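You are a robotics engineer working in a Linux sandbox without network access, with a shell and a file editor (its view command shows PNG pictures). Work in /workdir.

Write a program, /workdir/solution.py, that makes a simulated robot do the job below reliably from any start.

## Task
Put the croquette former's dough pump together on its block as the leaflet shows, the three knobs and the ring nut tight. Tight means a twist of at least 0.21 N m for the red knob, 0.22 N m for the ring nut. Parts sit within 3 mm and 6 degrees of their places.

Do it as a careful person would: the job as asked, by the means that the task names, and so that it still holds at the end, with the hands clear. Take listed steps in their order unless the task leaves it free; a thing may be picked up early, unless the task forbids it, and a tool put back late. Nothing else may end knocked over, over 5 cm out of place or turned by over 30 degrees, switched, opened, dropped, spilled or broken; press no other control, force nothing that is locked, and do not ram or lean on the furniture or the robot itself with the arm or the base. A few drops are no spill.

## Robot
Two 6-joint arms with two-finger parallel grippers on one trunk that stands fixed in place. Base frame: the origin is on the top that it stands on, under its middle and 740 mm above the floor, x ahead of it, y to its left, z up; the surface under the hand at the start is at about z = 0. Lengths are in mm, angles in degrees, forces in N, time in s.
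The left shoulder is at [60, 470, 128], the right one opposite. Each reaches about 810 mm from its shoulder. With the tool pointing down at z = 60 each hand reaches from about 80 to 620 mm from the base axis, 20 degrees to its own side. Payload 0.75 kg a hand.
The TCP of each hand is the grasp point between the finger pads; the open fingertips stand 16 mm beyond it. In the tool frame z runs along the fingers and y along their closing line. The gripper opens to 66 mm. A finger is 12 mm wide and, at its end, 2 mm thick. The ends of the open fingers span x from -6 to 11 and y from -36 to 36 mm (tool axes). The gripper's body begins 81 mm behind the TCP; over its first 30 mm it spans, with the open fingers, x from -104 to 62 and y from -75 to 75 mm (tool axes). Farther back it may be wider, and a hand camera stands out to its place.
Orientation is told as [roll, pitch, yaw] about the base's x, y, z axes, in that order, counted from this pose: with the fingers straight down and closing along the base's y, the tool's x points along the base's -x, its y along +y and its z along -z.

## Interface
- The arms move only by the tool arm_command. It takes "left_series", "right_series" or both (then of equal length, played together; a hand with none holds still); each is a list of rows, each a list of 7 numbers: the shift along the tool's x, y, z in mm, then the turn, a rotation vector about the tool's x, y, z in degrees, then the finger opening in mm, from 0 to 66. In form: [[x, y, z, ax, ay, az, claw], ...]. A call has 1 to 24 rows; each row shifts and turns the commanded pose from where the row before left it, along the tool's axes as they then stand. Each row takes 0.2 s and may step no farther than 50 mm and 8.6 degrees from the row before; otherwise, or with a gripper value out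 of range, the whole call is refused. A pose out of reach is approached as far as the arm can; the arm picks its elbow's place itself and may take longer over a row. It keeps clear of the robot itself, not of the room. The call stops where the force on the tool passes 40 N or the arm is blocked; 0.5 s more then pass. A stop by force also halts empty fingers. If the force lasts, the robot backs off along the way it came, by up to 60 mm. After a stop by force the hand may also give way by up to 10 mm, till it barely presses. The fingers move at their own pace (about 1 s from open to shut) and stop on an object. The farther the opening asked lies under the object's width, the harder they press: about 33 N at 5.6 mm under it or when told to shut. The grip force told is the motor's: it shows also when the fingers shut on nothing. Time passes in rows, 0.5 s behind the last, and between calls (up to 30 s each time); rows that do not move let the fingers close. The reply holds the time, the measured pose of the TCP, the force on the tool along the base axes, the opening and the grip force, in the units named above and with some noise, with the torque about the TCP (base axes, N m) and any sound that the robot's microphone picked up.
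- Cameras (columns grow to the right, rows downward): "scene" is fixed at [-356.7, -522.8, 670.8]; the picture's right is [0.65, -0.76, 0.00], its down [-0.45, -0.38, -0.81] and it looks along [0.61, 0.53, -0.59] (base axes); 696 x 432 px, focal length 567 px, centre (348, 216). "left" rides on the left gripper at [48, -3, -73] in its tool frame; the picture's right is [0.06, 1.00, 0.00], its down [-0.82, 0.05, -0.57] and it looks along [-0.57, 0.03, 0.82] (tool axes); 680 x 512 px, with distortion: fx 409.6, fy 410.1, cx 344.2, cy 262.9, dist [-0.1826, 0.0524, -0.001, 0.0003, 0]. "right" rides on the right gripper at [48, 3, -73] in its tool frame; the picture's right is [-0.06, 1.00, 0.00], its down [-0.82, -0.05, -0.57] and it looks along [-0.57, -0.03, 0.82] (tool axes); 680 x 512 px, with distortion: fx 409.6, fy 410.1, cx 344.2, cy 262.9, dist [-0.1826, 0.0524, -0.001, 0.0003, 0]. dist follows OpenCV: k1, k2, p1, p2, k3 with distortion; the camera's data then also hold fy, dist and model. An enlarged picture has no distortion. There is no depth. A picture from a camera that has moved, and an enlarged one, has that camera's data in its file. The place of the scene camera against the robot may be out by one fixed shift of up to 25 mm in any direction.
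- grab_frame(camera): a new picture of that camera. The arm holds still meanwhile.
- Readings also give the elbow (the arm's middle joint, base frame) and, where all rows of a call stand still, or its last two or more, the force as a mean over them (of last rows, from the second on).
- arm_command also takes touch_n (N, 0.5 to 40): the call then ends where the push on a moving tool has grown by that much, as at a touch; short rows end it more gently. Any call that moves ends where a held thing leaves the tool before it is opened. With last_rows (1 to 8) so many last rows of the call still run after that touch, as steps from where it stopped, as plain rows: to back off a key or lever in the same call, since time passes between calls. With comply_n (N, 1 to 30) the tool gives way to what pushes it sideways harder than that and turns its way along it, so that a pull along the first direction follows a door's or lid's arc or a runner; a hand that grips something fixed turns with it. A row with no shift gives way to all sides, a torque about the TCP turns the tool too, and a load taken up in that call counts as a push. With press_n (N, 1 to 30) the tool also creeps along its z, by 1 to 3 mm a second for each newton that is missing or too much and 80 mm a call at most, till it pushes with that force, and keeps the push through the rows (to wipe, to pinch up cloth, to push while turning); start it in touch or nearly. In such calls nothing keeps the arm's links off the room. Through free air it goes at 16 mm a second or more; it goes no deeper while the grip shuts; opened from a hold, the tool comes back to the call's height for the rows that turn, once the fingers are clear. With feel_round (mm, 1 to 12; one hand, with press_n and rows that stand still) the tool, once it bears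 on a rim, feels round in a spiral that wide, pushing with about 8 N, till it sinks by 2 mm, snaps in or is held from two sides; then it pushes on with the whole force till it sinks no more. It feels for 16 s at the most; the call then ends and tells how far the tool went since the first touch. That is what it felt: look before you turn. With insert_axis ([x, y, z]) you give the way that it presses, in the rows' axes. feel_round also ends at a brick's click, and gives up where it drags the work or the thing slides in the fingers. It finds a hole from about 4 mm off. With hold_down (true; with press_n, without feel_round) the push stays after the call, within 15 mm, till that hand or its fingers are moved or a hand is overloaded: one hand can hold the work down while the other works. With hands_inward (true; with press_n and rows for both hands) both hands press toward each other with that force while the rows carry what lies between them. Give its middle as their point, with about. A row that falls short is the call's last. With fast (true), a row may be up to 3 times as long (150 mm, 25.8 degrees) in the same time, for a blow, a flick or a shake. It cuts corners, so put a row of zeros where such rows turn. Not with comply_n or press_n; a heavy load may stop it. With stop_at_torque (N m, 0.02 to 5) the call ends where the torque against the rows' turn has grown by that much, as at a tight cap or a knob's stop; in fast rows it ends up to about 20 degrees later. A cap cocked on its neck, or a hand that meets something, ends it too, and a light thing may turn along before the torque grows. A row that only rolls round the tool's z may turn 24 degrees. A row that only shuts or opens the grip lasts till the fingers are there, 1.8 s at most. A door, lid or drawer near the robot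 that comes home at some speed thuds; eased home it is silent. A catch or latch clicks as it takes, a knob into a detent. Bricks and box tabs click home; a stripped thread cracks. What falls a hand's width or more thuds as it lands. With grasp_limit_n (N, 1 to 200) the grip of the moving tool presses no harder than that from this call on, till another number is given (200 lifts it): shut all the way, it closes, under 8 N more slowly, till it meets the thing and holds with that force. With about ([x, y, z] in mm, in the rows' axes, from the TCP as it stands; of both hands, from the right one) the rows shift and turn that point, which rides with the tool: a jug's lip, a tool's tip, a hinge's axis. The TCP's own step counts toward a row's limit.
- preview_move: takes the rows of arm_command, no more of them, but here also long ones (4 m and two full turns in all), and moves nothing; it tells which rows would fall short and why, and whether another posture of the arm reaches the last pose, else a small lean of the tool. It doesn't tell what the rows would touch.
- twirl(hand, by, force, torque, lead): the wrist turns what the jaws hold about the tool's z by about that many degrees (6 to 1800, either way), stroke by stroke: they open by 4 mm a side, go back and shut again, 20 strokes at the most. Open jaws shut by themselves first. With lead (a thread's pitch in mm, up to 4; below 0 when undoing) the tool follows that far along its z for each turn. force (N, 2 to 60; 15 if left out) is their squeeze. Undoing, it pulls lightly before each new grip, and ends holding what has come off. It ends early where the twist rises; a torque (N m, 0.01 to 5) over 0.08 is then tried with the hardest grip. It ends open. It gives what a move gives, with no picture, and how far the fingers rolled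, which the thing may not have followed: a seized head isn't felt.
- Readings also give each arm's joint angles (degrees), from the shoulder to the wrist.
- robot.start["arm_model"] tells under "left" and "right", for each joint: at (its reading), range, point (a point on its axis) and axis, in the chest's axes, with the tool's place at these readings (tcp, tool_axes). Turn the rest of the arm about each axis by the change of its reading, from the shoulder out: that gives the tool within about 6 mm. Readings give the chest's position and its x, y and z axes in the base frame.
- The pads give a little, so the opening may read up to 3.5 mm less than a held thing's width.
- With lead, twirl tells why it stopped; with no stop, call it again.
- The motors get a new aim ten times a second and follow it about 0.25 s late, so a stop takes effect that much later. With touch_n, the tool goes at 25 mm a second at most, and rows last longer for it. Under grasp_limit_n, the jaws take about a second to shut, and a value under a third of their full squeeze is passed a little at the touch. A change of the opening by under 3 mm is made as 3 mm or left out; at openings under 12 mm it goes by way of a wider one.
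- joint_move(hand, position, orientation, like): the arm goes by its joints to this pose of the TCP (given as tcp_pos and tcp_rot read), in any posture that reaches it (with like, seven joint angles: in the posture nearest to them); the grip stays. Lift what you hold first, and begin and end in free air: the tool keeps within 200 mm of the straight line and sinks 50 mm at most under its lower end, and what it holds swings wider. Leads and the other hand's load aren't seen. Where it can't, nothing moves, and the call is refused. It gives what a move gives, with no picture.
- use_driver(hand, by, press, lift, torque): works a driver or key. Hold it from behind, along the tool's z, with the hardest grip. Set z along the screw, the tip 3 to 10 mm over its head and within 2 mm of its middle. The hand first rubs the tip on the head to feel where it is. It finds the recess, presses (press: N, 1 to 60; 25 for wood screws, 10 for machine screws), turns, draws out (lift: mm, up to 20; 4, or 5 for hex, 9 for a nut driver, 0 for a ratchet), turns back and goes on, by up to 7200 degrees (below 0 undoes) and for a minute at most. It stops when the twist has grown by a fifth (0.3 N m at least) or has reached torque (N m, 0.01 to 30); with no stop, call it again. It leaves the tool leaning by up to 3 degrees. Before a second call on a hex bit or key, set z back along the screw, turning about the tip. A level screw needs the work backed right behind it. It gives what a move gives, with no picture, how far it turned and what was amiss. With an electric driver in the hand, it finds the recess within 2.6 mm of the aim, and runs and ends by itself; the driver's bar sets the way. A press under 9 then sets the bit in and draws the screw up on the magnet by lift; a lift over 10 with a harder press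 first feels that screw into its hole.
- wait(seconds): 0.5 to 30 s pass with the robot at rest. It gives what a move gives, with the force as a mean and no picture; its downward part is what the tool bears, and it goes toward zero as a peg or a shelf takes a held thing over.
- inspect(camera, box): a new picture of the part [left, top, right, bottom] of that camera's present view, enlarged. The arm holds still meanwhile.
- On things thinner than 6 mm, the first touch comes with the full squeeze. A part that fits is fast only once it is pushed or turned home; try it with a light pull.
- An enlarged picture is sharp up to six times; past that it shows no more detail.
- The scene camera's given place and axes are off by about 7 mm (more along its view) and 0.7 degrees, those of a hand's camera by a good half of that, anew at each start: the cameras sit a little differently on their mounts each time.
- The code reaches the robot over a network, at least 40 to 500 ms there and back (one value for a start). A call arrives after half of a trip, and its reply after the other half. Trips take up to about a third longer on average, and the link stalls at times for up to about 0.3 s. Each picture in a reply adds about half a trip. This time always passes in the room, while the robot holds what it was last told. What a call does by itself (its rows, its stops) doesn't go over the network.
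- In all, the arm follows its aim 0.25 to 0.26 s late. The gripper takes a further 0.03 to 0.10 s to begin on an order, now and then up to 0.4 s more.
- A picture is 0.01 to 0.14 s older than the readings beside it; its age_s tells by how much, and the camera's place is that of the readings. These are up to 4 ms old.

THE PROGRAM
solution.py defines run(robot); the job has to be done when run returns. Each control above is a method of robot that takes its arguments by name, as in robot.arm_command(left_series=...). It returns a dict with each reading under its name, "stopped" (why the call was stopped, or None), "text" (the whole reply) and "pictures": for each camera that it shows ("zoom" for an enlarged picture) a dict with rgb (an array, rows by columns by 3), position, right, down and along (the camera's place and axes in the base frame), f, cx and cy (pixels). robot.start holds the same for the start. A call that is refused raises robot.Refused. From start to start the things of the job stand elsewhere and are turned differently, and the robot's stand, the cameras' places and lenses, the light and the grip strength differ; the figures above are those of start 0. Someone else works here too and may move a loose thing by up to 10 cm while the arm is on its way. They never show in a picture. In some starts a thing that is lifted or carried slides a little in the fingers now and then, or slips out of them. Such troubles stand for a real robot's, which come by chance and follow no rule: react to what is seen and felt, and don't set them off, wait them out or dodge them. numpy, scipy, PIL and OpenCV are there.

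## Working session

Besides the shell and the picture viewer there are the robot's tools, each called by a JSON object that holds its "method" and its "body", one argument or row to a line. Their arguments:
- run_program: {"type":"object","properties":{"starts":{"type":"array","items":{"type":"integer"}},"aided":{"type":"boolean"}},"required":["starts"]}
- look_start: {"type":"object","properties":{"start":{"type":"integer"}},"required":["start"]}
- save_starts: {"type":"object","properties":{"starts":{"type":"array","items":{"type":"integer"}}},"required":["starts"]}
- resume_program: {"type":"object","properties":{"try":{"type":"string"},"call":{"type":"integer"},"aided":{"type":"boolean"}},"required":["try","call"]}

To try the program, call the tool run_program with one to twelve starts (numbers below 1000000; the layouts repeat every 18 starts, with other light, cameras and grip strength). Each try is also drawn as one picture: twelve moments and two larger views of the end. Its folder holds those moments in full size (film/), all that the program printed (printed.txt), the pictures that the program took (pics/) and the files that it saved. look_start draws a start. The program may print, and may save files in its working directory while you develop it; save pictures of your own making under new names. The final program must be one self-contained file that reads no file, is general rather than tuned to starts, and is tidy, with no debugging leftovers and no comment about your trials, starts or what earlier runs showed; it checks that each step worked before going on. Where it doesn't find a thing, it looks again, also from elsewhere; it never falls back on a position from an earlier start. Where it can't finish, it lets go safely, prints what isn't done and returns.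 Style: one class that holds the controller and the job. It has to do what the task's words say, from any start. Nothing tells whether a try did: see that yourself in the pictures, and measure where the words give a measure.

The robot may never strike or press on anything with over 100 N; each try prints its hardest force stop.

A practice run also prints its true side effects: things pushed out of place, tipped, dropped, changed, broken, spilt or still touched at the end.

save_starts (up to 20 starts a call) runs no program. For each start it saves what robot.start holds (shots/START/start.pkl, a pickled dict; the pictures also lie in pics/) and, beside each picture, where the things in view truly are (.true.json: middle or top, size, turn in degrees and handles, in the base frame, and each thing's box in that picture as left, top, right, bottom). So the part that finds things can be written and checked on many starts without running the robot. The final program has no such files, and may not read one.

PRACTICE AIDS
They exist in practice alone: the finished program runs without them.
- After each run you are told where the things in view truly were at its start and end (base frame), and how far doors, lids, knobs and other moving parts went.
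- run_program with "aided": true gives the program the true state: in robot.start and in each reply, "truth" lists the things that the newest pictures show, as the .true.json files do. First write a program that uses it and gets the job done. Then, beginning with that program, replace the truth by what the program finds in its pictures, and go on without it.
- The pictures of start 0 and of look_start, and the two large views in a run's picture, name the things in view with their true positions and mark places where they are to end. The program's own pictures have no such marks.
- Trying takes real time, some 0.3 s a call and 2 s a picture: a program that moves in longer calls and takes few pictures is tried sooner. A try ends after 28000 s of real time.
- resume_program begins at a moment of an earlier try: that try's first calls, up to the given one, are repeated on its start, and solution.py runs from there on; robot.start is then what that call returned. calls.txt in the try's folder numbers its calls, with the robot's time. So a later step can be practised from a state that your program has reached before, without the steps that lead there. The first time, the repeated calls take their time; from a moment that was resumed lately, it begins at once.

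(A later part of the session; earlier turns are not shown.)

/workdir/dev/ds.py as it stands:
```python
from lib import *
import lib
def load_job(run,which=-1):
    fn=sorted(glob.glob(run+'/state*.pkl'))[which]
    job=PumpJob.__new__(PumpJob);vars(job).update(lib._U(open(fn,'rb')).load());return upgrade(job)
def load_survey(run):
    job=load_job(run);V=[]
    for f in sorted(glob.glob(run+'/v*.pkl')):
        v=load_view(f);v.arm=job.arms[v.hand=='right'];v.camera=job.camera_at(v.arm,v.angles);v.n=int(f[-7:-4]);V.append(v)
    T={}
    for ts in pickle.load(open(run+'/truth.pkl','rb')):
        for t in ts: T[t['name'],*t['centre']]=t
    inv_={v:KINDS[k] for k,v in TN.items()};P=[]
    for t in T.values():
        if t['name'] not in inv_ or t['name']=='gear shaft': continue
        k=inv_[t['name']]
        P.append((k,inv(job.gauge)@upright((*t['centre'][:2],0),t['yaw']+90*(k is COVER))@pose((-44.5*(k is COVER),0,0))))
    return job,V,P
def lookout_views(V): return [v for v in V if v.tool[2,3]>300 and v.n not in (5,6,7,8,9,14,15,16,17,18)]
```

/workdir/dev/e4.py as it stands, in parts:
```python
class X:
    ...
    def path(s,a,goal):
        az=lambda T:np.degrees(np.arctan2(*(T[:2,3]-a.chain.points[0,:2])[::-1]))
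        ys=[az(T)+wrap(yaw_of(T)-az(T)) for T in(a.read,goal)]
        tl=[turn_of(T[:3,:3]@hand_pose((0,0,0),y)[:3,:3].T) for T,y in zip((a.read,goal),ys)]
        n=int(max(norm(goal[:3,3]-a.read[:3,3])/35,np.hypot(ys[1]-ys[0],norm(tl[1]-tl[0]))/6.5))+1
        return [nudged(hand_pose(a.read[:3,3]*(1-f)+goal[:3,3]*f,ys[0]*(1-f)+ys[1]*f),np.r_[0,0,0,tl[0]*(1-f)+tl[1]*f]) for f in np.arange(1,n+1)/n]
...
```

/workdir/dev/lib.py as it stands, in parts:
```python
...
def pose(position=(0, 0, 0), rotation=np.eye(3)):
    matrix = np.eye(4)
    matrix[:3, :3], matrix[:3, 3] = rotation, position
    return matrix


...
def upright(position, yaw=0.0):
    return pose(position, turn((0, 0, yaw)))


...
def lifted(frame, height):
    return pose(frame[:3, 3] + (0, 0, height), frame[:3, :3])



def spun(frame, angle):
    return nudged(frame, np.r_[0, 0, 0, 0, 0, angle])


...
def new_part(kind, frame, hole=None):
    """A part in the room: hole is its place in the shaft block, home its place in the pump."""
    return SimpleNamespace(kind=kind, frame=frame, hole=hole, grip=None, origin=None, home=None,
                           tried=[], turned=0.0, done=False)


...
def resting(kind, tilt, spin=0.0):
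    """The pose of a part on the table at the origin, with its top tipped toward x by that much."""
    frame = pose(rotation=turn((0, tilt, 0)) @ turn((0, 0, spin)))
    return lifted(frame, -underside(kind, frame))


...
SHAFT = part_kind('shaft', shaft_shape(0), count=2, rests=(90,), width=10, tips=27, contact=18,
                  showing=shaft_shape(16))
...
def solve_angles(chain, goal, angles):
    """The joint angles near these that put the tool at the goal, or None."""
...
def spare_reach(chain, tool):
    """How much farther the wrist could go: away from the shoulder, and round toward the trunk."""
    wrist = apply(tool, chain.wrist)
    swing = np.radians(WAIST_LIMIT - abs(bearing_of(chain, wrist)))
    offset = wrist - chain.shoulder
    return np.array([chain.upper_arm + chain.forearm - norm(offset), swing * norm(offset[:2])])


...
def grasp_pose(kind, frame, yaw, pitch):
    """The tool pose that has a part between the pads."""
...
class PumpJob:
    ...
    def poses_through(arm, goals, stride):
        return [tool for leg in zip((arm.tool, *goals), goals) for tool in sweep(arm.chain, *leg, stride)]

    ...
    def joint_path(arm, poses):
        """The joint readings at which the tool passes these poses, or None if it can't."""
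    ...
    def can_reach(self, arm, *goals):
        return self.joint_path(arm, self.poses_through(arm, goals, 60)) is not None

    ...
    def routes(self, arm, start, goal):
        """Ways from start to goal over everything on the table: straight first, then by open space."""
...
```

```bash
cd /workdir; for s in 2 4 8 11; do echo "== $s"; grep -E "CASE|RESULT|SETBACK|TIP imp|Traceback|Error" runs/024_start$s/out.txt | cut -c1-150; done
```

```text
== 2
[41 93s] CASE shaft [90]
[110 266s] RESULT shaft [90] ok 2
[110 266s] CASE shaft [90]
[152 370s] SETBACK the shaft slipped out of the fingers
[205 486s] RESULT shaft [90] ok 3
[205 486s] CASE gear [90, 126]
[284 671s] RESULT gear [90, 126] ok 2
[284 671s] CASE knob [59]
[348 818s] RESULT knob [59] ok 2
[348 818s] CASE knob [90]
[418 983s] RESULT knob [90] ok 2
[418 983s] CASE knob [90, 180]
[442 1043s] SETBACK in tipping the knob is not where it was
[456 1085s] SETBACK the knob is not where it was
[469 1122s] SETBACK the knob is not where it was
[486 1176s] SETBACK the knob is not where it was
[503 1229s] SETBACK the knob is not where it was
[537 1328s] SETBACK no hand can get at the knob
[537 1328s] SETBACK no hand can get at the knob
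[537 1328s] RESULT knob [90, 180] FAILED 6
[537 1328s] CASE filling tube [101]
[584 1431s] RESULT filling tube [101] ok 1
[584 1431s] CASE nozzle [48, 108, 180]
[625 1517s] SETBACK in tipping the fingers missed the nozzle
[656 1589s] RESULT nozzle [48, 108, 180] ok 1
[656 1589s] CASE ring nut [90]
[664 1606s] SETBACK in tipping the ring nut slipped out of the fingers
[714 1741s] SETBACK no ring nut was found
[763 1876s] SETBACK no ring nut was found
[812 2011s] SETBACK no ring nut was found
[861 2146s] SETBACK no ring nut was found
[910 2282s] SETBACK no ring nut was found
[959 2417s] SETBACK no ring nut was found
[959 2417s] RESULT ring nut [90] FAILED 6
== 4
[41 81s] CASE shaft [90]
[108 235s] RESULT shaft [90] ok 2
[108 235s] CASE shaft [90]
[171 360s] RESULT shaft [90] ok 2
[171 360s] CASE gear [90, 180]
[196 405s] SETBACK in tipping the fingers missed the gear
[224 484s] RESULT gear [90, 180] ok 1
[224 484s] CASE knob [59]
[235 509s] SETBACK in tipping the left arm was held up on its way
[302 687s] SETBACK the left arm cannot get there
[335 773s] SETBACK the left arm cannot get there
[368 860s] SETBACK the left arm cannot get there
[401 945s] SETBACK the left arm cannot get there
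[434 1032s] SETBACK the left arm cannot get there
[467 1120s] SETBACK the left arm cannot get there
[467 1120s] RESULT knob [59] FAILED 6
[467 1120s] CASE knob [90]
[471 1131s] SETBACK in tipping the knob is not where it was
[528 1283s] SETBACK no knob was found
[578 1420s] SETBACK no knob was found
[628 1557s] SETBACK no knob was found
[678 1693s] SETBACK no knob was found
[728 1827s] SETBACK no knob was found
[778 1963s] SETBACK no knob was found
[778 1963s] RESULT knob [90] FAILED 6
[778 1963s] CASE knob [90, 180]
[936 2313s] RESULT knob [90, 180] ok 4
[936 2313s] CASE filling tube [101]
[990 2424s] RESULT filling tube [101] ok 1
[990 2424s] CASE nozzle [48, 108]
[1009 2463s] SETBACK in tipping the nozzle is not where it was
[1059 2615s] SETBACK no nozzle was found
[1108 2767s] SETBACK no nozzle was found
[1157 2921s] SETBACK no nozzle was found
[1206 3076s] SETBACK no nozzle was found
[1255 3229s] SETBACK no nozzle was found
[1304 3382s] SETBACK no nozzle was found
[1304 3382s] RESULT nozzle [48, 108] FAILED 6
[1304 3382s] CASE ring nut [90]
[1366 3526s] RESULT ring nut [90] ok 2
== 8
[41 97s] CASE shaft [90]
[116 284s] RESULT shaft [90] ok 2
[116 284s] CASE shaft [90]
[145 357s] SETBACK the shaft is not where it was
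[163 411s] SETBACK the right arm cannot get there
[186 453s] SETBACK the right arm cannot get there
[212 504s] SETBACK the right arm cannot get there
[232 541s] SETBACK the right arm cannot get there
[243 562s] SETBACK the shaft is not where it was
[243 562s] RESULT shaft [90] FAILED 6
[243 562s] CASE gear [90, 180]
[266 616s] SETBACK in tipping the right arm was held up on its way
[294 701s] RESULT gear [90, 180] ok 1
[294 701s] CASE knob [59]
[357 861s] RESULT knob [59] ok 2
[357 861s] CASE knob [90]
[405 983s] SETBACK the knob is not where it was
[430 1050s] RESULT knob [90] ok 3
[430 1050s] CASE knob [90, 180]
[482 1192s] SETBACK the knob is not where it was
[502 1257s] SETBACK the knob is not where it was
[522 1323s] SETBACK the knob is not where it was
[571 1481s] SETBACK no knob was found
[620 1638s] SETBACK no knob was found
[669 1794s] SETBACK no knob was found
[669 1794s] RESULT knob [90, 180] FAILED 6
[669 1794s] CASE filling tube [101]
[715 1910s] RESULT filling tube [101] ok 1
[715 1910s] CASE nozzle [48, 108]
[732 1948s] TIP impossible nozzle 108
[761 2016s] RESULT nozzle [48, 108] ok 1
[761 2016s] CASE ring nut [90]
[828 2182s] RESULT ring nut [90] ok 2
== 11
[41 85s] CASE shaft [90]
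[75 190s] SETBACK the right arm cannot get there
[91 217s] SETBACK the right arm cannot get there
[107 245s] SETBACK the right arm cannot get there
[127 277s] SETBACK the right arm cannot get there
[142 303s] SETBACK the right arm cannot get there
[154 322s] SETBACK the shaft is not where it was
[154 322s] RESULT shaft [90] FAILED 6
[154 322s] CASE shaft [90]
[231 478s] RESULT shaft [90] ok 2
[231 478s] CASE gear [90, 180]
[258 535s] SETBACK in tipping the fingers missed the gear
[287 603s] RESULT gear [90, 180] ok 1
[287 603s] CASE knob [59]
[348 729s] RESULT knob [59] ok 2
[348 729s] CASE knob [90]
[412 871s] RESULT knob [90] ok 2
[412 871s] CASE knob [90, 180]
[492 1041s] SETBACK the knob is not where it was
[523 1117s] SETBACK the knob is not where it was
[568 1216s] RESULT knob [90, 180] ok 6
[568 1216s] CASE filling tube [101]
[568 1216s] TIP impossible filling tube 101
[594 1267s] RESULT filling tube [101] ok 1
[594 1267s] CASE nozzle [48]
[646 1373s] RESULT nozzle [48] ok 1
[646 1373s] CASE ring nut [90, 180]
[670 1424s] SETBACK in tipping the ring nut is not where it was
[719 1552s] SETBACK no ring nut was found
[768 1678s] SETBACK no ring nut was found
[817 1804s] SETBACK no ring nut was found
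[866 1930s] SETBACK no ring nut was found
[913 2052s] SETBACK no hand can get at the ring nut
[913 2052s] SETBACK no hand can get at the ring nut
[913 2052s] RESULT ring nut [90, 180] FAILED 6
```

```bash
cd /workdir && sed -n '/^\[41 85s\] CASE/,/^\[154 322s\] RESULT/p' runs/024_start11/out.txt | grep -v preview | cut -c1-220 | head -120
```

```text
[41 85s] CASE shaft [90]
[43 112s] move left [261.17 391.86 200.09] err [ 1.17  1.86  0.09 -0.1  -0.02  0.15] F [1.4 0.  1.3] w 66.0
[44 112s] chosen shaft right cost 19.9 60 42 116.88158709686581 -48.0 tilt 0 90 [ 303.43 -195.53    4.  ] [ 412.15 -291.49    5.  ]
[45 117s] move right [ 322.1  -162.78   75.93] err [-0.41 -0.28 -0.89  0.08 -0.3   0.04] F [ 3.   2.1 -1.2] w 26.0
[46 117s] picture 20 right grain 0.040
[46 117s] examine shaft block 0.97 87 [ 0.22  0.96 -0.04  0.02  0.04  0.19]
[46 117s]   truth shaft block in block [  48.55 -266.83   10.  ] [0.0, 20.0] yaw -95.0 tilt 0 est-true [ 1.45  1.17 -0.04] est tilt 0.0
[46 117s] examine shaft 0.81 151 [ 0.18  0.26 -0.41  0.26 -0.08 -0.  ]
[46 117s]   truth shaft in block [  46.42 -296.83   28.  ] [4.0, 51.0] yaw -95.0 tilt 0 est-true [ 1.36  1.41 -0.95] est tilt 0.3
[47 120s] move right [ 309.69 -185.62   46.94] err [ 1.01  0.61  2.34  0.58 -0.36 -0.21] F [0.5 1.3 0.7] w 26.0
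[48 121s] move right [ 308.6  -187.1    42.44] err [ 0.92  0.87  0.08  0.25 -0.15 -0.04] F [1.6 2.6 0.5] w 26.0
[49 123s] move right [ 307.56 -188.65   42.37] err [-0.12 -0.69  0.   -0.08  0.08 -0.04] F [-1.7 -2.2 -0.3] w 26.0
[50 124s] fingers 0 8.3
[51 126s] move right [ 307.87 -188.06   64.05] err [ 0.31  0.39 -0.42  0.25 -0.17  0.03] F [ 2.1  2.3 -1.2] w 8.3
[53 135s] move right [ 429.72 -325.52   27.72] err [ 0.04  0.57 -0.17 -0.57  0.    0.11] F [ 0.6  0.8 -0.8] w 8.3
[54 135s] picture 21 right grain 0.041 ('TIPPED', 'gear shaft', [425.0, -309.0, 22.0], 89, 26.0)
[54 135s] load shaft 0.82 23 [1.11 0.41 1.16 0.   0.31 0.29]
[54 135s]   truth shaft in block [ 165.91 -410.36   22.  ] [15.0, 29.0] yaw 26.0 tilt 89 est-true [ 0.64 -0.88 -2.55] est tilt 89.3
[54 135s] miss [-0.74  1.54  4.15 -0.89  0.16  0.12]
[55 137s] move right [ 430.4  -325.8    23.23] err [ 0.3   0.25  0.95 -0.38 -0.04  0.18] F [ 0.9 -0.6 -0.6] w 8.3
[56 138s] push right [ 428.46 -326.74   16.24] err [-1.63 -0.69 -0.55 -0.27 -0.15  0.15] F [1.2 0.3 0.6] w 8.3
[56 138s] to go 2.7 of 3.5 [-1.7  -0.78]
[57 140s] push right [ 429.71 -326.01   15.37] err [-0.39  0.04  5.09 -0.01  0.03  0.23] F [-5.7 -1.4  8.9] w 8.3
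[57 140s] to go 2.1 of -3.0 [-0.53 -0.03]
[58 142s] fingers 20 20.2
[59 144s] move right [ 430.48 -326.35   48.96] err [ 0.27 -0.31  1.38 -0.11 -0.17  0.11] F [-1.4  0.1 -0.4] w 20.4
[59 144s] RECOVER shaft [90]
[61 152s] move right [ 366.14 -233.17  159.63] err [ 0.5  -0.92  1.71  0.15  0.14 -0.21] F [-0.2 -1.  -0.6] w 65.8
[62 152s] picture 22 right grain 0.044 ('TIPPED', 'gear shaft', [427.0, -309.0, 5.0], 90, 27.0)
[63 156s] move right [ 345.44 -325.64  157.56] err [ 0.18  0.86 -0.37 -0.08  0.14  0.01] F [0.5 1.2 0.2] w 65.8
[64 156s] picture 23 right grain 0.038 ('TIPPED', 'gear shaft', [427.0, -309.0, 5.0], 90, 27.0)
[65 161s] move right [ 433.78 -362.98  155.7 ] err [-0.76 -0.04 -2.23 -0.04  0.33 -0.25] F [-0.7  0.8 -0.2] w 65.8
[66 161s] picture 24 right grain 0.040 ('TIPPED', 'gear shaft', [427.0, -309.0, 5.0], 90, 27.0)
[66 161s] spotted shaft [ 435. -332.    5.] tilt 90 yaw 115 1.27 True
[66 161s] spotted shaft [ 328. -227.    5.] tilt 90 yaw 85 1.15 False
[66 161s] spotted shaft [ 277.  -221.5    5. ] tilt 90 yaw -0 1.15 False
[67 161s] chosen shaft right cost 25.0 -65.0 -42 15.0 48.0 tilt 90 0 [ 435. -332.    5.] [ 440. -380.    0.]
[69 181s] move right [ 406.33 -271.08   52.03] err [ 0.25 -1.11 -0.11  0.34  0.05 -0.18] F [ 0.5  0.4 -0.4] w 25.8
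[70 181s] picture 25 right grain 0.037 ('TIPPED', 'gear shaft', [427.0, -309.0, 5.0], 90, 27.0)
[70 181s] examine shaft 0.71 161 [ 0.64  1.82 -0.19 -0.16 -0.08  2.08]
[70 181s]   truth shaft in block [ 167.91 -410.36    5.  ] [0.0, 10.0] yaw 27.0 tilt 90 est-true [ 1.53  0.8  -0.27] est tilt 90.2
[71 184s] move right [ 417.81 -293.8    21.84] err [ 0.18  0.85  1.8   0.23 -0.14  0.1 ] F [ 1.1  1.6 -0.8] w 25.8
[72 186s] move right [ 418.5  -296.93   18.71] err [ 0.03 -0.46  0.9   0.17 -0.03 -0.16] F [-0.5 -0.5  0.2] w 25.8
[73 187s] push right [ 419.57 -295.99   17.29] err [ 1.1   0.48  2.48  0.15 -0.29  0.13] F [-3.2 -2.5  6.7] w 26.2
[74 188s] fingers 0 8.3
[75 190s] move right [ 419.28 -294.67   40.12] err [ 0.13  1.59  0.72  0.4   0.02 -0.04] F [-0.5  0.2 -0.2] w 8.3
[75 190s] SETBACK the right arm cannot get there
[76 193s] move right [ 420.59 -294.62   32.71] err [ 0.99  1.36 -0.59  0.16 -0.09 -0.08] F [ 0.8  2.9 -1.8] w 8.3
[77 193s] picture 26 right grain 0.040 ('TIPPED', 'gear shaft', [428.0, -307.0, 20.0], 90, 27.0)
[77 193s] load shaft 0.95 53 [0.89 0.37 1.42 0.1  0.43 2.67]
[77 193s]   truth shaft in block [ 168.92 -408.37   20.  ] [15.0, 26.0] yaw 27.0 tilt 90 est-true [ 1.03  0.92 -0.93] est tilt 89.6
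[77 193s] miss [-0.31  1.71  4.11  1.27 -1.42 -0.09]
[78 195s] move right [ 418.39 -295.51   28.35] err [-1.08  0.1   0.68  0.09  0.17 -0.09] F [-0.4 -0.7  0. ] w 8.3
[79 197s] move right [ 418.8  -295.34   27.94] err [-0.67  0.27  0.27  0.    0.13 -0.09] F [-2.2 -1.5 -0.1] w 8.3
[80 198s] push right [ 419.5  -295.9    21.03] err [ 0.03 -0.29 -1.14 -0.22 -0.    0.16] F [-0.6 -0.5  1.2] w 8.3
[80 198s] to go 2.5 of 3.5 [ 0.13 -0.3 ]
[81 200s] push right [ 420.66 -295.06   17.26] err [ 1.2   0.55  1.59 -0.01 -0.32  0.18] F [-1.3  3.1  6.1] w 8.3
[81 200s] to go -1.3 of -3.0 [1.38 0.59]
[82 201s] fingers 20 20.2
[83 203s] move right [ 422.34 -293.76   50.57] err [ 1.99  1.69  1.1   0.22 -0.1   0.31] F [1.  1.3 0.4] w 20.2
[84 203s] chosen shaft right cost 27.3 -64.8966662983151 -42 15.0 48.0 tilt 90 0 [ 437.02 -329.59    4.81] [ 440. -380.    0.]
[85 208s] move right [ 407.5  -268.86   52.96] err [-0.48 -1.25  1.15 -0.07  0.06  0.11] F [-0.6 -0.4 -0.2] w 26.4
[86 208s] picture 27 right grain 0.037 ('TIPPED', 'gear shaft', [430.0, -307.0, 5.0], 90, -154.0)
[86 208s] examine shaft 0.75 170 [-0.16  3.12 -0.24  0.04  0.01  0.25]
[86 208s]   truth shaft in block [ 170.92 -408.38    5.  ] [-1.0, 11.0] yaw -154.0 tilt 90 est-true [ 0.34  2.85 -0.49] est tilt 90.1
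[87 211s] move right [ 420.04 -289.12   19.98] err [ 0.22  1.34  0.14 -0.07 -0.16  0.15] F [-0.4  0.  -0.1] w 26.4
[88 212s] move right [ 420.92 -293.03   17.45] err [ 0.26 -0.75 -0.16  0.06  0.02 -0.01] F [-1.1 -1.3 -1. ] w 26.4
[89 214s] push right [ 420.93 -292.63   17.23] err [ 0.27 -0.36  2.62 -0.23 -0.4  -0.14] F [-3.6 -2.6  8.3] w 26.5
[90 215s] fingers 0 8.3
[91 217s] move right [ 419.99 -293.25   39.69] err [-0.61 -0.06  0.54  0.18  0.    0.08] F [ 0.1 -0.7  0.2] w 8.3
[91 217s] SETBACK the right arm cannot get there
[92 220s] move right [ 420.81 -292.88   32.97] err [-0.26 -0.31 -0.26  0.06 -0.14 -0.01] F [ 0.4  0.6 -0.9] w 8.3
[93 220s] picture 28 right grain 0.040 ('TIPPED', 'gear shaft', [429.0, -308.0, 21.0], 90, -158.0)
[93 220s] load shaft 0.54 28 [ 0.47  0.28  0.56  0.01  0.89 -0.08]
[93 220s] load wide shaft 0.94 45 [ 1.36  0.4  -0.76  0.03  2.16  0.63]
[93 220s]   truth shaft in block [ 169.92 -409.37   21.  ] [15.0, 26.0] yaw -158.0 tilt 90 est-true [-0.51  5.36  0.16] est tilt 87.9
[93 220s] miss [-2.06  1.44  5.75  2.21  0.44 -0.04]
[94 223s] move right [ 421.05 -295.09   24.87] err [-0.18 -1.44 -0.36  0.16  0.15 -0.11] F [-0.6 -0.1 -1. ] w 8.3
[95 224s] move right [ 420.88 -294.12   25.25] err [-0.35 -0.47  0.03  0.09  0.05 -0.04] F [ 0.6  0.3 -0.8] w 8.3
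[96 226s] push right [ 421.26 -294.39   18.95] err [ 0.03 -0.73 -0.78 -0.14 -0.05 -0.17] F [-0.9 -0.9  0.2] w 8.3
[96 226s] to go 2.8 of 3.5 [-0.06 -0.81]
[97 228s] push right [ 422.34 -293.63   16.94] err [ 1.1   0.02  3.71 -0.26 -0.7  -0.02] F [-0.4  0.8  6.8] w 8.3
[97 228s] to go 1.1 of -3.0 [ 1.23 -0.03]
[98 229s] fingers 20 20.2
[99 231s] move right [ 422.84 -293.93   50.05] err [-0.01 -0.35  0.73 -0.04 -0.09 -0.17] F [-2.4 -2.2  0.7] w 20.2
[100 231s] chosen shaft right cost 29.9 -65.22983442829639 -42 15.0 48.0 tilt 90 0 [ 438.08 -326.5     4.57] [ 440. -380.    0.]
[101 236s] move right [ 408.81 -264.21   51.16] err [-0.6   0.15 -0.45 -0.04  0.26  0.03] F [-0.1  1.5 -1.2] w 26.4
[102 236s] picture 29 right grain 0.036 ('TIPPED', 'gear shaft', [432.0, -309.0, 5.0], 90, -155.0)
[102 236s] examine shaft 0.81 184 [-0.94 -0.12 -0.1  -0.08 -0.02 -0.03]
[102 236s]   truth shaft in block [ 172.91 -410.39    5.  ] [-1.0, 11.0] yaw -155.0 tilt 90 est-true [-1.15  4.81 -0.62] est tilt 90.2
[103 239s] move right [ 421.72 -288.67   19.07] err [ 1.26  1.76 -0.61  0.   -0.04  0.12] F [ 1.9  2.3 -0.9] w 26.4
[104 240s] move right [ 421.42 -292.42   18.61] err [ 0.11 -0.16  1.16 -0.04 -0.3  -0.1 ] F [-1.3 -0.4 -0.8] w 26.4
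[105 242s] push right [ 421.31 -292.43   17.23] err [-0.   -0.17  2.79 -0.23 -0.08  0.03] F [-3.4 -0.5  6.6] w 26.5
[106 243s] fingers 0 8.7
[107 245s] move right [ 421.17 -292.48   39.57] err [ 0.08  0.02  0.23 -0.08  0.13  0.09] F [-0.2 -0.7  0.3] w 8.7
[107 245s] SETBACK the right arm cannot get there
[108 248s] move right [ 421.35 -293.11   31.59] err [ 0.02 -0.69 -1.64 -0.21 -0.02 -0.12] F [ 0.2  0.9 -0.8] w 8.7
[109 248s] picture 30 right grain 0.042 ('TIPPED', 'gear shaft', [431.0, -310.0, 19.0], 90, -154.0)
[109 248s] load shaft 0.65 31 [-0.49  0.47  0.98 -0.03  1.08 -1.05]
[109 248s] load wide shaft 0.94 46 [-2.57  0.62  4.06 -0.01  0.53 -0.49]
[109 248s]   truth shaft in block [ 171.91 -411.38   19.  ] [13.0, 25.0] yaw -154.0 tilt 90 est-true [ 0.59  1.48 -1.22] est tilt 89.8
[109 248s] miss [ 0.79 -4.29  3.24  0.18  0.57 -0.12]
[110 251s] move right [ 419.28 -288.72   29.32] err [ 0.58 -0.32 -0.78  0.05  0.03 -0.22] F [ 0.3  2.  -2.1] w 8.7
[111 251s] picture 31 right grain 0.042 ('TIPPED', 'gear shaft', [429.0, -306.0, 17.0], 90, -152.0)
[111 251s] load shaft 0.96 47 [-0.45 -0.01  0.62 -0.   -0.22 -0.02]
[111 251s]   truth shaft in block [ 169.93 -407.37   17.  ] [11.0, 23.0] yaw -152.0 tilt 90 est-true [ 1.01  1.12 -1.26] est tilt 90.3
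[111 251s] miss [-0.79 -0.65  1.4  -0.15  0.02 -0.26]
[112 253s] move right [ 417.1  -290.63   26.63] err [-1.31 -2.87 -0.8  -0.39  0.22 -0.09] F [ 0.1  0.  -0.9] w 8.7
[113 254s] move right [ 417.08 -288.64   26.52] err [-1.33 -0.88 -0.91 -0.15  0.16  0.04] F [-1.9 -1.2 -0.9] w 8.7
[114 255s] move right [ 418.02 -287.96   27.18] err [-0.39 -0.2  -0.24 -0.    0.07  0.09] F [-0.6 -0.2 -0.9] w 8.7
[115 257s] push right [ 418.3  -288.11   20.58] err [-0.11 -0.35 -1.34 -0.3   0.16  0.05] F [-0.9 -1.7 -0.3] w 8.7
[115 257s] to go 2.3 of 3.5 [-0.12 -0.41]
[116 259s] push right [ 418.69 -287.03   17.22] err [ 0.28  0.73  1.8   0.21 -0.13  0.12] F [0.4 0.4 3.1] w 8.7
[116 259s] to go -1.3 of -3.0 [0.39 0.82]
[117 260s] fingers 20 19.6
[118 262s] move right [ 421.19 -284.96   51.1 ] err [ 2.3   1.85  1.78  0.3  -0.37  0.28] F [ 0.7  1.  -0.1] w 19.6
[119 262s] chosen shaft right cost 32.3 -64.72673089047527 -42 15.0 48.0 tilt 90 0 [ 437.53 -325.8     4.47] [ 440. -380.    0.]
[120 267s] move right [ 408.86 -263.5    51.53] err [ 0.55  0.4   0.08 -0.06  0.02 -0.17] F [-0.1 -0.4 -0.6] w 25.7
[121 267s] picture 32 right grain 0.038 ('TIPPED', 'gear shaft', [429.0, -304.0, 5.0], 90, -155.0)
[121 267s] examine shaft 0.80 182 [-2.17  1.46 -0.35 -0.01  0.02 -0.29]
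```

```bash
cd /workdir && cat > /tmp/t1.py <<'EOF'
import sys;sys.path.insert(0,'/workdir/dev')
from ds import *
lib.LOG=lambda *a:None
job=load_job('/workdir/runs/024_start11',0);arm=job.arms[1]
part=new_part(SHAFT,spun(lifted(pose((435,-332,0))@resting(SHAFT,90),0),115));print(part.frame[:3,2])
g=grasp_pose(SHAFT,part.frame,-65,-42);put=grasp_pose(SHAFT,upright((440,-380,0)),15,48)
start=lifted(g,22)
arm.angles=job.joint_path(arm,job.poses_through(arm,[start],60))[-1];arm.tool=start
for held in (None,part):
    arm.held=held;part.grip=inv(g)@part.frame
    for goal in (put,lifted(put,16)):
      for way in job.routes(arm,start,goal):
        P=job.poses_through(arm,way,60);q=arm.angles+arm.offsets;Q=[]
        for t in P:
            q=solve_angles(arm.chain,t,q)
            if q is None: print('IK fail',t[:3,3],spare_reach(arm.chain,t));break
            Q.append(q)
        Q=np.array(Q);print(bool(held),job.can_reach(arm,*way),[w[2,3].round() for w in way],Q.min(0),Q.max(0))
print(arm.chain.limits.T)
EOF
python3 /tmp/t1.py
```

```text
[-0.42  0.91  0.  ]
False True [np.float64(81.0), np.float64(80.0), np.float64(38.0)] [ 13.8   21.47  59.25 -40.65  75.83  -1.42] [ 44.13  49.37 101.1   -1.   122.64 126.83]
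False True [np.float64(81.0), np.float64(91.0), np.float64(91.0), np.float64(80.0), np.float64(38.0)] [ 13.8    9.47  59.25 -40.68  75.67  -1.42] [ 45.01  49.37 115.29  -0.9  122.64 126.98]
False True [np.float64(81.0), np.float64(80.0), np.float64(54.0)] [ 13.8   21.47  59.25 -40.65  75.83  -1.42] [ 44.13  48.04 101.1   -1.02 122.64 126.83]
False True [np.float64(81.0), np.float64(91.0), np.float64(91.0), np.float64(80.0), np.float64(54.0)] [ 13.8    9.47  59.25 -40.68  75.67  -1.42] [ 45.01  48.04 115.29  -0.9  122.64 126.98]
True False [np.float64(87.0), np.float64(107.0), np.float64(38.0)] [ 13.8   20.87  56.95 -40.57  76.18  -1.51] [ 44.13  49.37 100.95  -1.   126.55 126.53]
True False [np.float64(87.0), np.float64(117.0), np.float64(117.0), np.float64(107.0), np.float64(38.0)] [ 13.8    6.96  56.95 -40.57  76.18  -1.51] [ 45.01  49.37 113.47  -0.92 126.55 126.53]
True False [np.float64(87.0), np.float64(107.0), np.float64(54.0)] [ 13.8   20.87  56.95 -40.57  76.18  -1.51] [ 44.13  48.04 100.95  -1.02 126.55 126.53]
True False [np.float64(87.0), np.float64(117.0), np.float64(117.0), np.float64(107.0), np.float64(54.0)] [ 13.8    6.96  56.95 -40.57  76.18  -1.51] [ 45.01  48.04 113.47  -0.92 126.55 126.53]
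[[-175. -104.    2. -175. -105. -175.]
 [ 175.   70.  178.  175.  126.  175.]]
```

```bash
cd /workdir && for s in 2 4 8 11; do grep -B6 -E "SETBACK.*(not where|missed|held up|slipped)" runs/024_start$s/out.txt | grep -E "chosen|examine|truth|SETBACK|picture|fingers|CUT" | cut -c1-200 | sed "s/^/$s /"; done | head -150
```

```text
2 [150 363s] fingers 0 8.6
2 [152 370s] CUT t: 369.9 | left_gripper_width: 0.0 | right_gripper_width: 19.4 | stopped in row 19 (left hand): the held thing left the tool; the commanded pose is now the measured one
2 [152 370s] SETBACK the shaft slipped out of the fingers
2 [439 1031s] chosen knob left cost 21.2 82.35258662427185 -49 74.97806475262468 41.0 tilt 90 180 [474.34 397.91  14.38] [262.16 415.75  23.  ]
2 [442 1043s] picture 82 left grain 0.064 ('TIPPED', 'gear shaft', [308.0, -20.0, 28.0], 178, 116.0) ('TIPPED', 'red knob', [483.0, 407.0, 15.0], 90, -90.0)
2 [442 1043s] examine knob 0.23 71 [-0.92 -0.43 -0.07 -0.08 -0.   -0.88]
2 [442 1043s]   truth knob in block [176.42 406.93  15.  ] [0.0, 30.0] yaw -90.0 tilt 90 est-true [-17.6    2.39  -0.7 ] est tilt 90.1
2 [442 1043s] SETBACK in tipping the knob is not where it was
2 [454 1078s] chosen knob left cost 1.8 -15 0 -60.0 0.0 tilt 0 0 [491.57 408.42   0.  ] [364.57  -0.03  53.5 ]
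2 [456 1085s] picture 88 left grain 0.045 ('TIPPED', 'gear shaft', [308.0, -20.0, 28.0], 178, 116.0) ('TIPPED', 'red knob', [483.0, 407.0, 15.0], 90, -90.0)
2 [456 1085s] examine knob 0.38 89 [-0.23  0.07 -0.1   0.02  0.04  0.12]
2 [456 1085s]   truth knob in block [176.42 406.93  15.  ] [0.0, 30.0] yaw -90.0 tilt 90 est-true [-1.37  2.12 -3.6 ] est tilt 0.0
2 [456 1085s] SETBACK the knob is not where it was
2 [467 1115s] chosen knob left cost 1.8 -15 0 -60.0 0.0 tilt 0 0 [491.65 408.67   0.  ] [364.57  -0.03  53.5 ]
2 [469 1122s] picture 94 left grain 0.044 ('TIPPED', 'gear shaft', [308.0, -20.0, 28.0], 178, 116.0) ('TIPPED', 'red knob', [483.0, 407.0, 15.0], 90, -90.0)
2 [469 1122s] examine knob 0.39 94 [-0.41 -0.24 -0.04  0.01  0.02 -2.19]
2 [469 1122s]   truth knob in block [176.42 406.93  15.  ] [0.0, 30.0] yaw -90.0 tilt 90 est-true [-1.47  2.05 -3.54] est tilt 0.0
2 [469 1122s] SETBACK the knob is not where it was
2 [484 1164s] chosen knob left cost 14.6 -104.0 28 -30.0 -31.0 tilt 59 0 [497.24 427.     6.92] [480. 220.   0.]
2 [486 1176s] picture 102 left grain 0.049 ('TIPPED', 'gear shaft', [308.0, -20.0, 28.0], 178, 116.0) ('TIPPED', 'red knob', [483.0, 407.0, 15.0], 90, -90.0)
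2 [486 1176s] examine knob 0.41 104 [-1.16  1.44 -0.02  0.2  -0.07  3.6 ]
2 [486 1176s]   truth knob in block [176.42 406.93  15.  ] [0.0, 30.0] yaw -90.0 tilt 90 est-true [ 1.52 12.37 -2.22] est tilt 59.2
2 [486 1176s] SETBACK the knob is not where it was
2 [501 1217s] chosen knob left cost 14.6 -104.0 28 -30.0 -31.0 tilt 59 0 [497.32 427.25   6.92] [480. 220.   0.]
2 [503 1229s] picture 110 left grain 0.048 ('TIPPED', 'gear shaft', [308.0, -20.0, 28.0], 178, 116.0) ('TIPPED', 'red knob', [483.0, 407.0, 15.0], 90, -90.0)
2 [503 1229s] examine knob 0.39 98 [-0.52  0.96 -0.03 -0.03  0.02  0.96]
2 [503 1229s]   truth knob in block [176.42 406.93  15.  ] [0.0, 30.0] yaw -90.0 tilt 90 est-true [ 1.8  12.26 -2.18] est tilt 59.0
2 [503 1229s] SETBACK the knob is not where it was
2 [621 1510s] examine nozzle 0.82 269 [-0.18  0.3   0.02 -0.05 -0.02  0.72]
2 [621 1510s]   truth nozzle in block [ 223.57 -357.12   14.  ] [-12.0, 41.0] yaw -160.0 tilt 107 est-true [0.06 0.96 0.73] est tilt 107.9
2 [625 1517s] fingers 0 31.3
2 [625 1517s] SETBACK in tipping the fingers missed the nozzle
2 [659 1595s]   truth ring nut in block [ 107.63 -298.99    8.  ] [0.0, 16.0] yaw 68.0 tilt 0 est-true [-0.66 -0.65  0.3 ] est tilt 0.2
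2 [662 1601s] fingers 0 47.5
2 [664 1606s] CUT t: 1605.8 | left_gripper_width: 65.9 | right_gripper_width: 2.5 | stopped in row 6 (right hand): the held thing left the tool; the commanded pose is now the measured one
2 [664 1606s] SETBACK in tipping the ring nut slipped out of the fingers
4 [192 399s] examine gear 0.80 338 [-0.07  1.16 -1.    0.41  0.41 -0.51]
4 [192 399s]   truth gear in block [ 173.31 -339.41   23.  ] [-9.0, 55.0] yaw 18.0 tilt 90 est-true [ 0.05  1.01 -1.22] est tilt 90.5
4 [196 405s] fingers 0 36.1
4 [196 405s] SETBACK in tipping the fingers missed the gear
4 [232 500s] fingers 0 30.4
4 [235 509s] CUT t: 508.6 | left_gripper_width: 30.4 | left hand out of reach, approached as far as the arm can: row 4 (row 4: the arm would meet the robot's body; short by 3.0 mm and 0.0 degrees) | rig
4 [235 509s] SETBACK in tipping the left arm was held up on its way
4 [469 1126s] chosen knob right cost 22.1 90 -56 -29.670650146531955 34.0 tilt 0 90 [468.09  28.33   0.25] [ 159.   -296.23   14.38]
4 [471 1131s] picture 71 right grain 0.057 ('TIPPED', 'red knob', [245.0, 394.0, 185.0], 35, 180.0)
4 [471 1131s] examine knob 0.28 68 [ 2.87  1.41  0.03 -0.08 -0.12 -8.19]
4 [471 1131s]   truth knob in block [182.16 124.58  12.  ] [0.0, 23.0] yaw -165.0 tilt 0 est-true [-26.82 -92.57  -0.22] est tilt 0.6
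4 [471 1131s] SETBACK in tipping the knob is not where it was
4 [1006 2453s] chosen nozzle right cost 17.8 160.8398558795452 7 112.34081512131047 -53.0 tilt 48 108 [ 174.74 -142.22    9.51] [ 354.87 -348.82   20.25]
4 [1009 2463s] picture 232 right grain 0.054 ('TIPPED', 'dough nozzle', [177.0, -152.0, 21.0], 49, -132.0)
4 [1009 2463s] examine nozzle 0.36 138 [-2.29 -5.15  0.05 -0.01  0.02 10.31]
4 [1009 2463s]   truth nozzle in block [-130.35 -151.85   21.  ] [-8.0, 49.0] yaw -132.0 tilt 49 est-true [0.73 3.98 0.6 ] est tilt 48.0
4 [1009 2463s] SETBACK in tipping the nozzle is not where it was
8 [143 343s] chosen shaft right cost 3.7 90.88490597183863 -14 60.0 11.0 tilt 25 0 [ 327.25 -286.84   17.19] [308.5  -24.98   4.  ]
8 [145 357s] picture 35 right grain 0.067 ('TIPPED', 'gear shaft', [458.0, -364.0, 5.0], 90, -162.0) ('TIPPED', 'gear shaft', [307.0, 21.0, 28.0], 180, -142.0)
8 [145 357s] examine shaft 0.22 49 [ 0.2   0.21  0.03 -0.19 -0.01 -1.39]
8 [145 357s]   truth shaft in block [ 150.62 -363.72    5.  ] [-2.0, 12.0] yaw -162.0 tilt 90 est-true [-129.59   71.86   33.53] est tilt 24.9
8 [145 357s] SETBACK the shaft is not where it was
8 [241 557s] chosen shaft right cost 38.8 -76.01431735982419 -35 15.0 55.0 tilt 90 0 [ 467.11 -396.69    4.6 ] [ 400. -380.    0.]
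8 [243 562s] picture 51 right grain 0.065 ('TIPPED', 'gear shaft', [466.0, -365.0, 5.0], 90, -165.0) ('TIPPED', 'gear shaft', [307.0, 21.0, 28.0], 180, -142.0)
8 [243 562s] examine shaft 0.31 70 [4.77 0.95 0.01 0.02 0.01 8.34]
8 [243 562s]   truth shaft in block [ 158.62 -364.72    5.  ] [-1.0, 11.0] yaw -165.0 tilt 90 est-true [-1.41 -3.57 -0.52] est tilt 90.3
8 [243 562s] SETBACK the shaft is not where it was
8 [262 601s] chosen gear right cost 21.7 -86.24737350278679 42 108.83179363262576 -48.0 tilt 90 180 [ 482.11 -441.76   22.92] [ 443.74 -339.13   32.  ]
8 [265 613s] picture 54 right grain 0.066 ('TIPPED', 'gear shaft', [466.0, -365.0, 5.0], 90, -165.0) ('TIPPED', 'pump gear', [483.0, -420.0, 23.0], 90, 5.0) ('TIPPED', 'gear shaft', [307.0, 21.0, 28.0],
8 [265 613s] examine gear 0.66 270 [-0.06  0.01  0.41  0.56  0.18  0.85]
8 [265 613s]   truth gear in block [ 175.63 -419.71   23.  ] [-9.0, 55.0] yaw 5.0 tilt 90 est-true [-0.2  -0.23  0.49] est tilt 89.4
8 [266 616s] SETBACK in tipping the right arm was held up on its way
8 [403 977s] chosen knob left cost 1.9 -45 0 -60.0 0.0 tilt 0 0 [401.15 177.65   0.  ] [358.66  -4.87  53.5 ]
8 [405 983s] picture 78 left grain 0.044 ('TIPPED', 'gear shaft', [466.0, -365.0, 5.0], 90, -165.0) ('TIPPED', 'gear shaft', [307.0, 21.0, 28.0], 179, -142.0)
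8 [405 983s] examine knob 0.30 80 [-0.35 -1.65  0.03 -0.09  0.09 -9.03]
8 [405 983s]   truth knob in block [ 91.46 180.26  12.  ] [0.0, 23.0] yaw -120.0 tilt 0 est-true [-0.74  0.96 -0.47] est tilt 0.1
8 [405 983s] SETBACK the knob is not where it was
8 [479 1171s] chosen knob right cost 71.9 0 42 112.03622694014547 -48.0 tilt 180 90 [ 396.84 -247.98   23.  ] [ 480.   -300.     14.38]
8 [482 1192s] picture 92 right grain 0.070 ('TIPPED', 'gear shaft', [466.0, -365.0, 5.0], 90, -165.0) ('TIPPED', 'gear shaft', [307.0, 21.0, 28.0], 179, -142.0) ('TIPPED', 'red knob', [398.0, -243.0, 12
8 [482 1192s] examine knob 0.44 131 [ 1.01  0.17 -0.3  -0.11  0.07  3.3 ]
8 [482 1192s]   truth knob in block [  90.58 -242.74   12.  ] [0.0, 23.0] yaw -116.0 tilt 180 est-true [ 0.51  0.1  -0.8 ] est tilt 179.9
8 [482 1192s] SETBACK the knob is not where it was
8 [500 1253s] chosen knob right cost 0.0 30 0 60.0 0.0 tilt 0 0 [ 395.3  -238.62    0.  ] [260.13 -72.09  53.5 ]
8 [502 1257s] picture 100 right grain 0.062 ('TIPPED', 'gear shaft', [466.0, -365.0, 5.0], 90, -165.0) ('TIPPED', 'gear shaft', [307.0, 21.0, 28.0], 179, -142.0) ('TIPPED', 'red knob', [398.0, -243.0, 1
8 [502 1257s] examine knob 0.30 79 [-0.31 -0.41 -0.02  0.02  0.02  1.05]
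8 [502 1257s]   truth knob in block [  90.58 -242.74   12.  ] [0.0, 23.0] yaw -116.0 tilt 180 est-true [-2.4   8.87 -0.52] est tilt 0.0
8 [502 1257s] SETBACK the knob is not where it was
8 [520 1319s] chosen knob right cost 0.0 30 0 60.0 0.0 tilt 0 0 [ 395.85 -238.51    0.  ] [260.13 -72.09  53.5 ]
8 [522 1323s] picture 108 right grain 0.060 ('TIPPED', 'gear shaft', [466.0, -365.0, 5.0], 90, -165.0) ('TIPPED', 'gear shaft', [307.0, 21.0, 28.0], 179, -142.0) ('TIPPED', 'red knob', [398.0, -243.0, 1
8 [522 1323s] examine knob 0.24 60 [-0.7  -0.6  -0.02 -0.04  0.02  0.19]
8 [522 1323s]   truth knob in block [  90.58 -242.74   12.  ] [0.0, 23.0] yaw -116.0 tilt 180 est-true [-2.24  8.8  -0.52] est tilt 0.0
8 [522 1323s] SETBACK the knob is not where it was
11 [152 318s] chosen shaft right cost 38.0 -65.48378009150787 -42 15.0 48.0 tilt 90 0 [ 433.04 -324.1     3.9 ] [ 440. -380.    0.]
11 [154 322s] picture 36 right grain 0.038 ('TIPPED', 'gear shaft', [422.0, -304.0, 5.0], 90, 25.0)
11 [154 322s] examine shaft 0.39 89 [-6.35  1.48  0.02 -0.06 -0.02 -6.99]
11 [154 322s]   truth shaft in block [ 162.94 -405.34    5.  ] [-2.0, 12.0] yaw 25.0 tilt 90 est-true [ 1.1   4.79 -1.17] est tilt 90.2
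11 [154 322s] SETBACK the shaft is not where it was
11 [254 528s] examine gear 0.72 306 [ 0.55  1.16  0.61 -0.3   0.14 -0.14]
11 [254 528s]   truth gear in block [190.3  355.54  23.  ] [-9.0, 55.0] yaw 176.0 tilt 90 est-true [-0.9   2.56  0.45] est tilt 90.3
11 [258 535s] fingers 0 27.5
11 [258 535s] SETBACK in tipping the fingers missed the gear
11 [489 1030s] chosen knob right cost 31.2 -65.93121013646385 -49 15.0 41.0 tilt 90 0 [ 280.62 -379.76   14.38] [ 440. -380.    0.]
11 [492 1041s] picture 91 right grain 0.050 ('TIPPED', 'gear shaft', [257.0, 80.0, 28.0], 180, 86.0) ('TIPPED', 'gear shaft', [422.0, -304.0, 5.0], 90, 25.0) ('TIPPED', 'red knob', [280.0, -368.0, 16.0],
11 [492 1041s] examine knob 0.34 92 [1.15 4.14 0.1  0.05 0.02 4.83]
11 [492 1041s]   truth knob in block [  20.65 -468.71   16.  ] [0.0, 31.0] yaw 23.0 tilt 90 est-true [ 0.38  2.02 -1.51] est tilt 89.9
11 [492 1041s] SETBACK the knob is not where it was
11 [521 1110s] chosen knob right cost 11.0 15 -28 60.0 -28.0 tilt 0 0 [ 439.83 -380.36    0.  ] [440.  60.   0.]
11 [523 1117s] picture 97 right grain 0.037 ('TIPPED', 'gear shaft', [257.0, 80.0, 28.0], 180, 86.0) ('TIPPED', 'gear shaft', [422.0, -304.0, 5.0], 90, 25.0)
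11 [523 1117s] examine knob 0.37 94 [-1.43  0.39 -0.08  0.11 -0.04  0.88]
11 [523 1117s]   truth knob in block [ 181.6  -480.43   12.  ] [0.0, 23.0] yaw 105.0 tilt 0 est-true [ 1.69  0.21 -0.58] est tilt 0.1
11 [523 1117s] SETBACK the knob is not where it was
11 [667 1413s] chosen ring nut right cost 21.1 -77.04214232828545 -56 -59.441106660747636 34.0 tilt 90 180 [ 500.43 -365.68   23.55] [ 215.1  -378.42   16.  ]
11 [670 1424s] picture 122 right grain 0.043 ('TIPPED', 'gear shaft', [257.0, 80.0, 28.0], 180, 86.0) ('TIPPED', 'gear shaft', [422.0, -304.0, 5.0], 90, 25.0) ('TIPPED', 'ring nut', [508.0, -368.0, 24.0]
11 [670 1424s] examine ring nut 0.42 189 [ 1.14  3.41 -0.11  0.12  0.03  1.2 ]
11 [670 1424s]   truth ring nut in block [ 248.65 -469.72   24.  ] [-8.0, 56.0] yaw -167.0 tilt 90 est-true [-0.28 -0.17 -0.58] est tilt 90.1
11 [670 1424s] SETBACK in tipping the ring nut is not where it was
```

```bash
cd /workdir && cat dev/montage.py; python3 - <<'EOF'
import cv2,numpy as np
L=[(2,82),(2,88),(2,102),(8,78),(8,92),(8,100),(11,91),(11,97),(11,122),(4,232),(8,51),(11,36)]
T=[]
for s,n in L:
    im=cv2.imread(f'/workdir/runs/024_start{s}/o{n:03d}.jpg');g=(im[...,1].astype(int)-np.maximum(im[...,0],im[...,2]))>90
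    ys,xs=np.nonzero(g);cx,cy=int(np.median(xs)),int(np.median(ys));r=190
    im=cv2.copyMakeBorder(im,r,r,r,r,0)[cy:cy+2*r,cx:cx+2*r].copy();cv2.putText(im,f'{s}:{n}',(5,20),0,.7,(0,255,255),2);T.append(im)
cv2.imwrite('/workdir/view/m.png',np.vstack([np.hstack(T[i:i+4]) for i in range(0,12,4)]))
EOF
```

```text
import sys,cv2,numpy as np
def montage(files,out,cols=3,scale=1.0):
    ims=[cv2.imread(f) if isinstance(f,str) else f for f in files]
    ims=[cv2.resize(i,None,fx=scale,fy=scale,interpolation=cv2.INTER_AREA if scale<1 else cv2.INTER_CUBIC) for i in ims]
    h=max(i.shape[0] for i in ims);w=max(i.shape[1] for i in ims)
    rows=(len(ims)+cols-1)//cols
    M=np.zeros((rows*h,cols*w,3),np.uint8)
    for k,i in enumerate(ims):
        M[(k//cols)*h:(k//cols)*h+i.shape[0],(k%cols)*w:(k%cols)*w+i.shape[1]]=i
    cv2.imwrite(out,M)
if __name__=='__main__':
    montage(sys.argv[4:],sys.argv[1],int(sys.argv[2]),float(sys.argv[3]))
```

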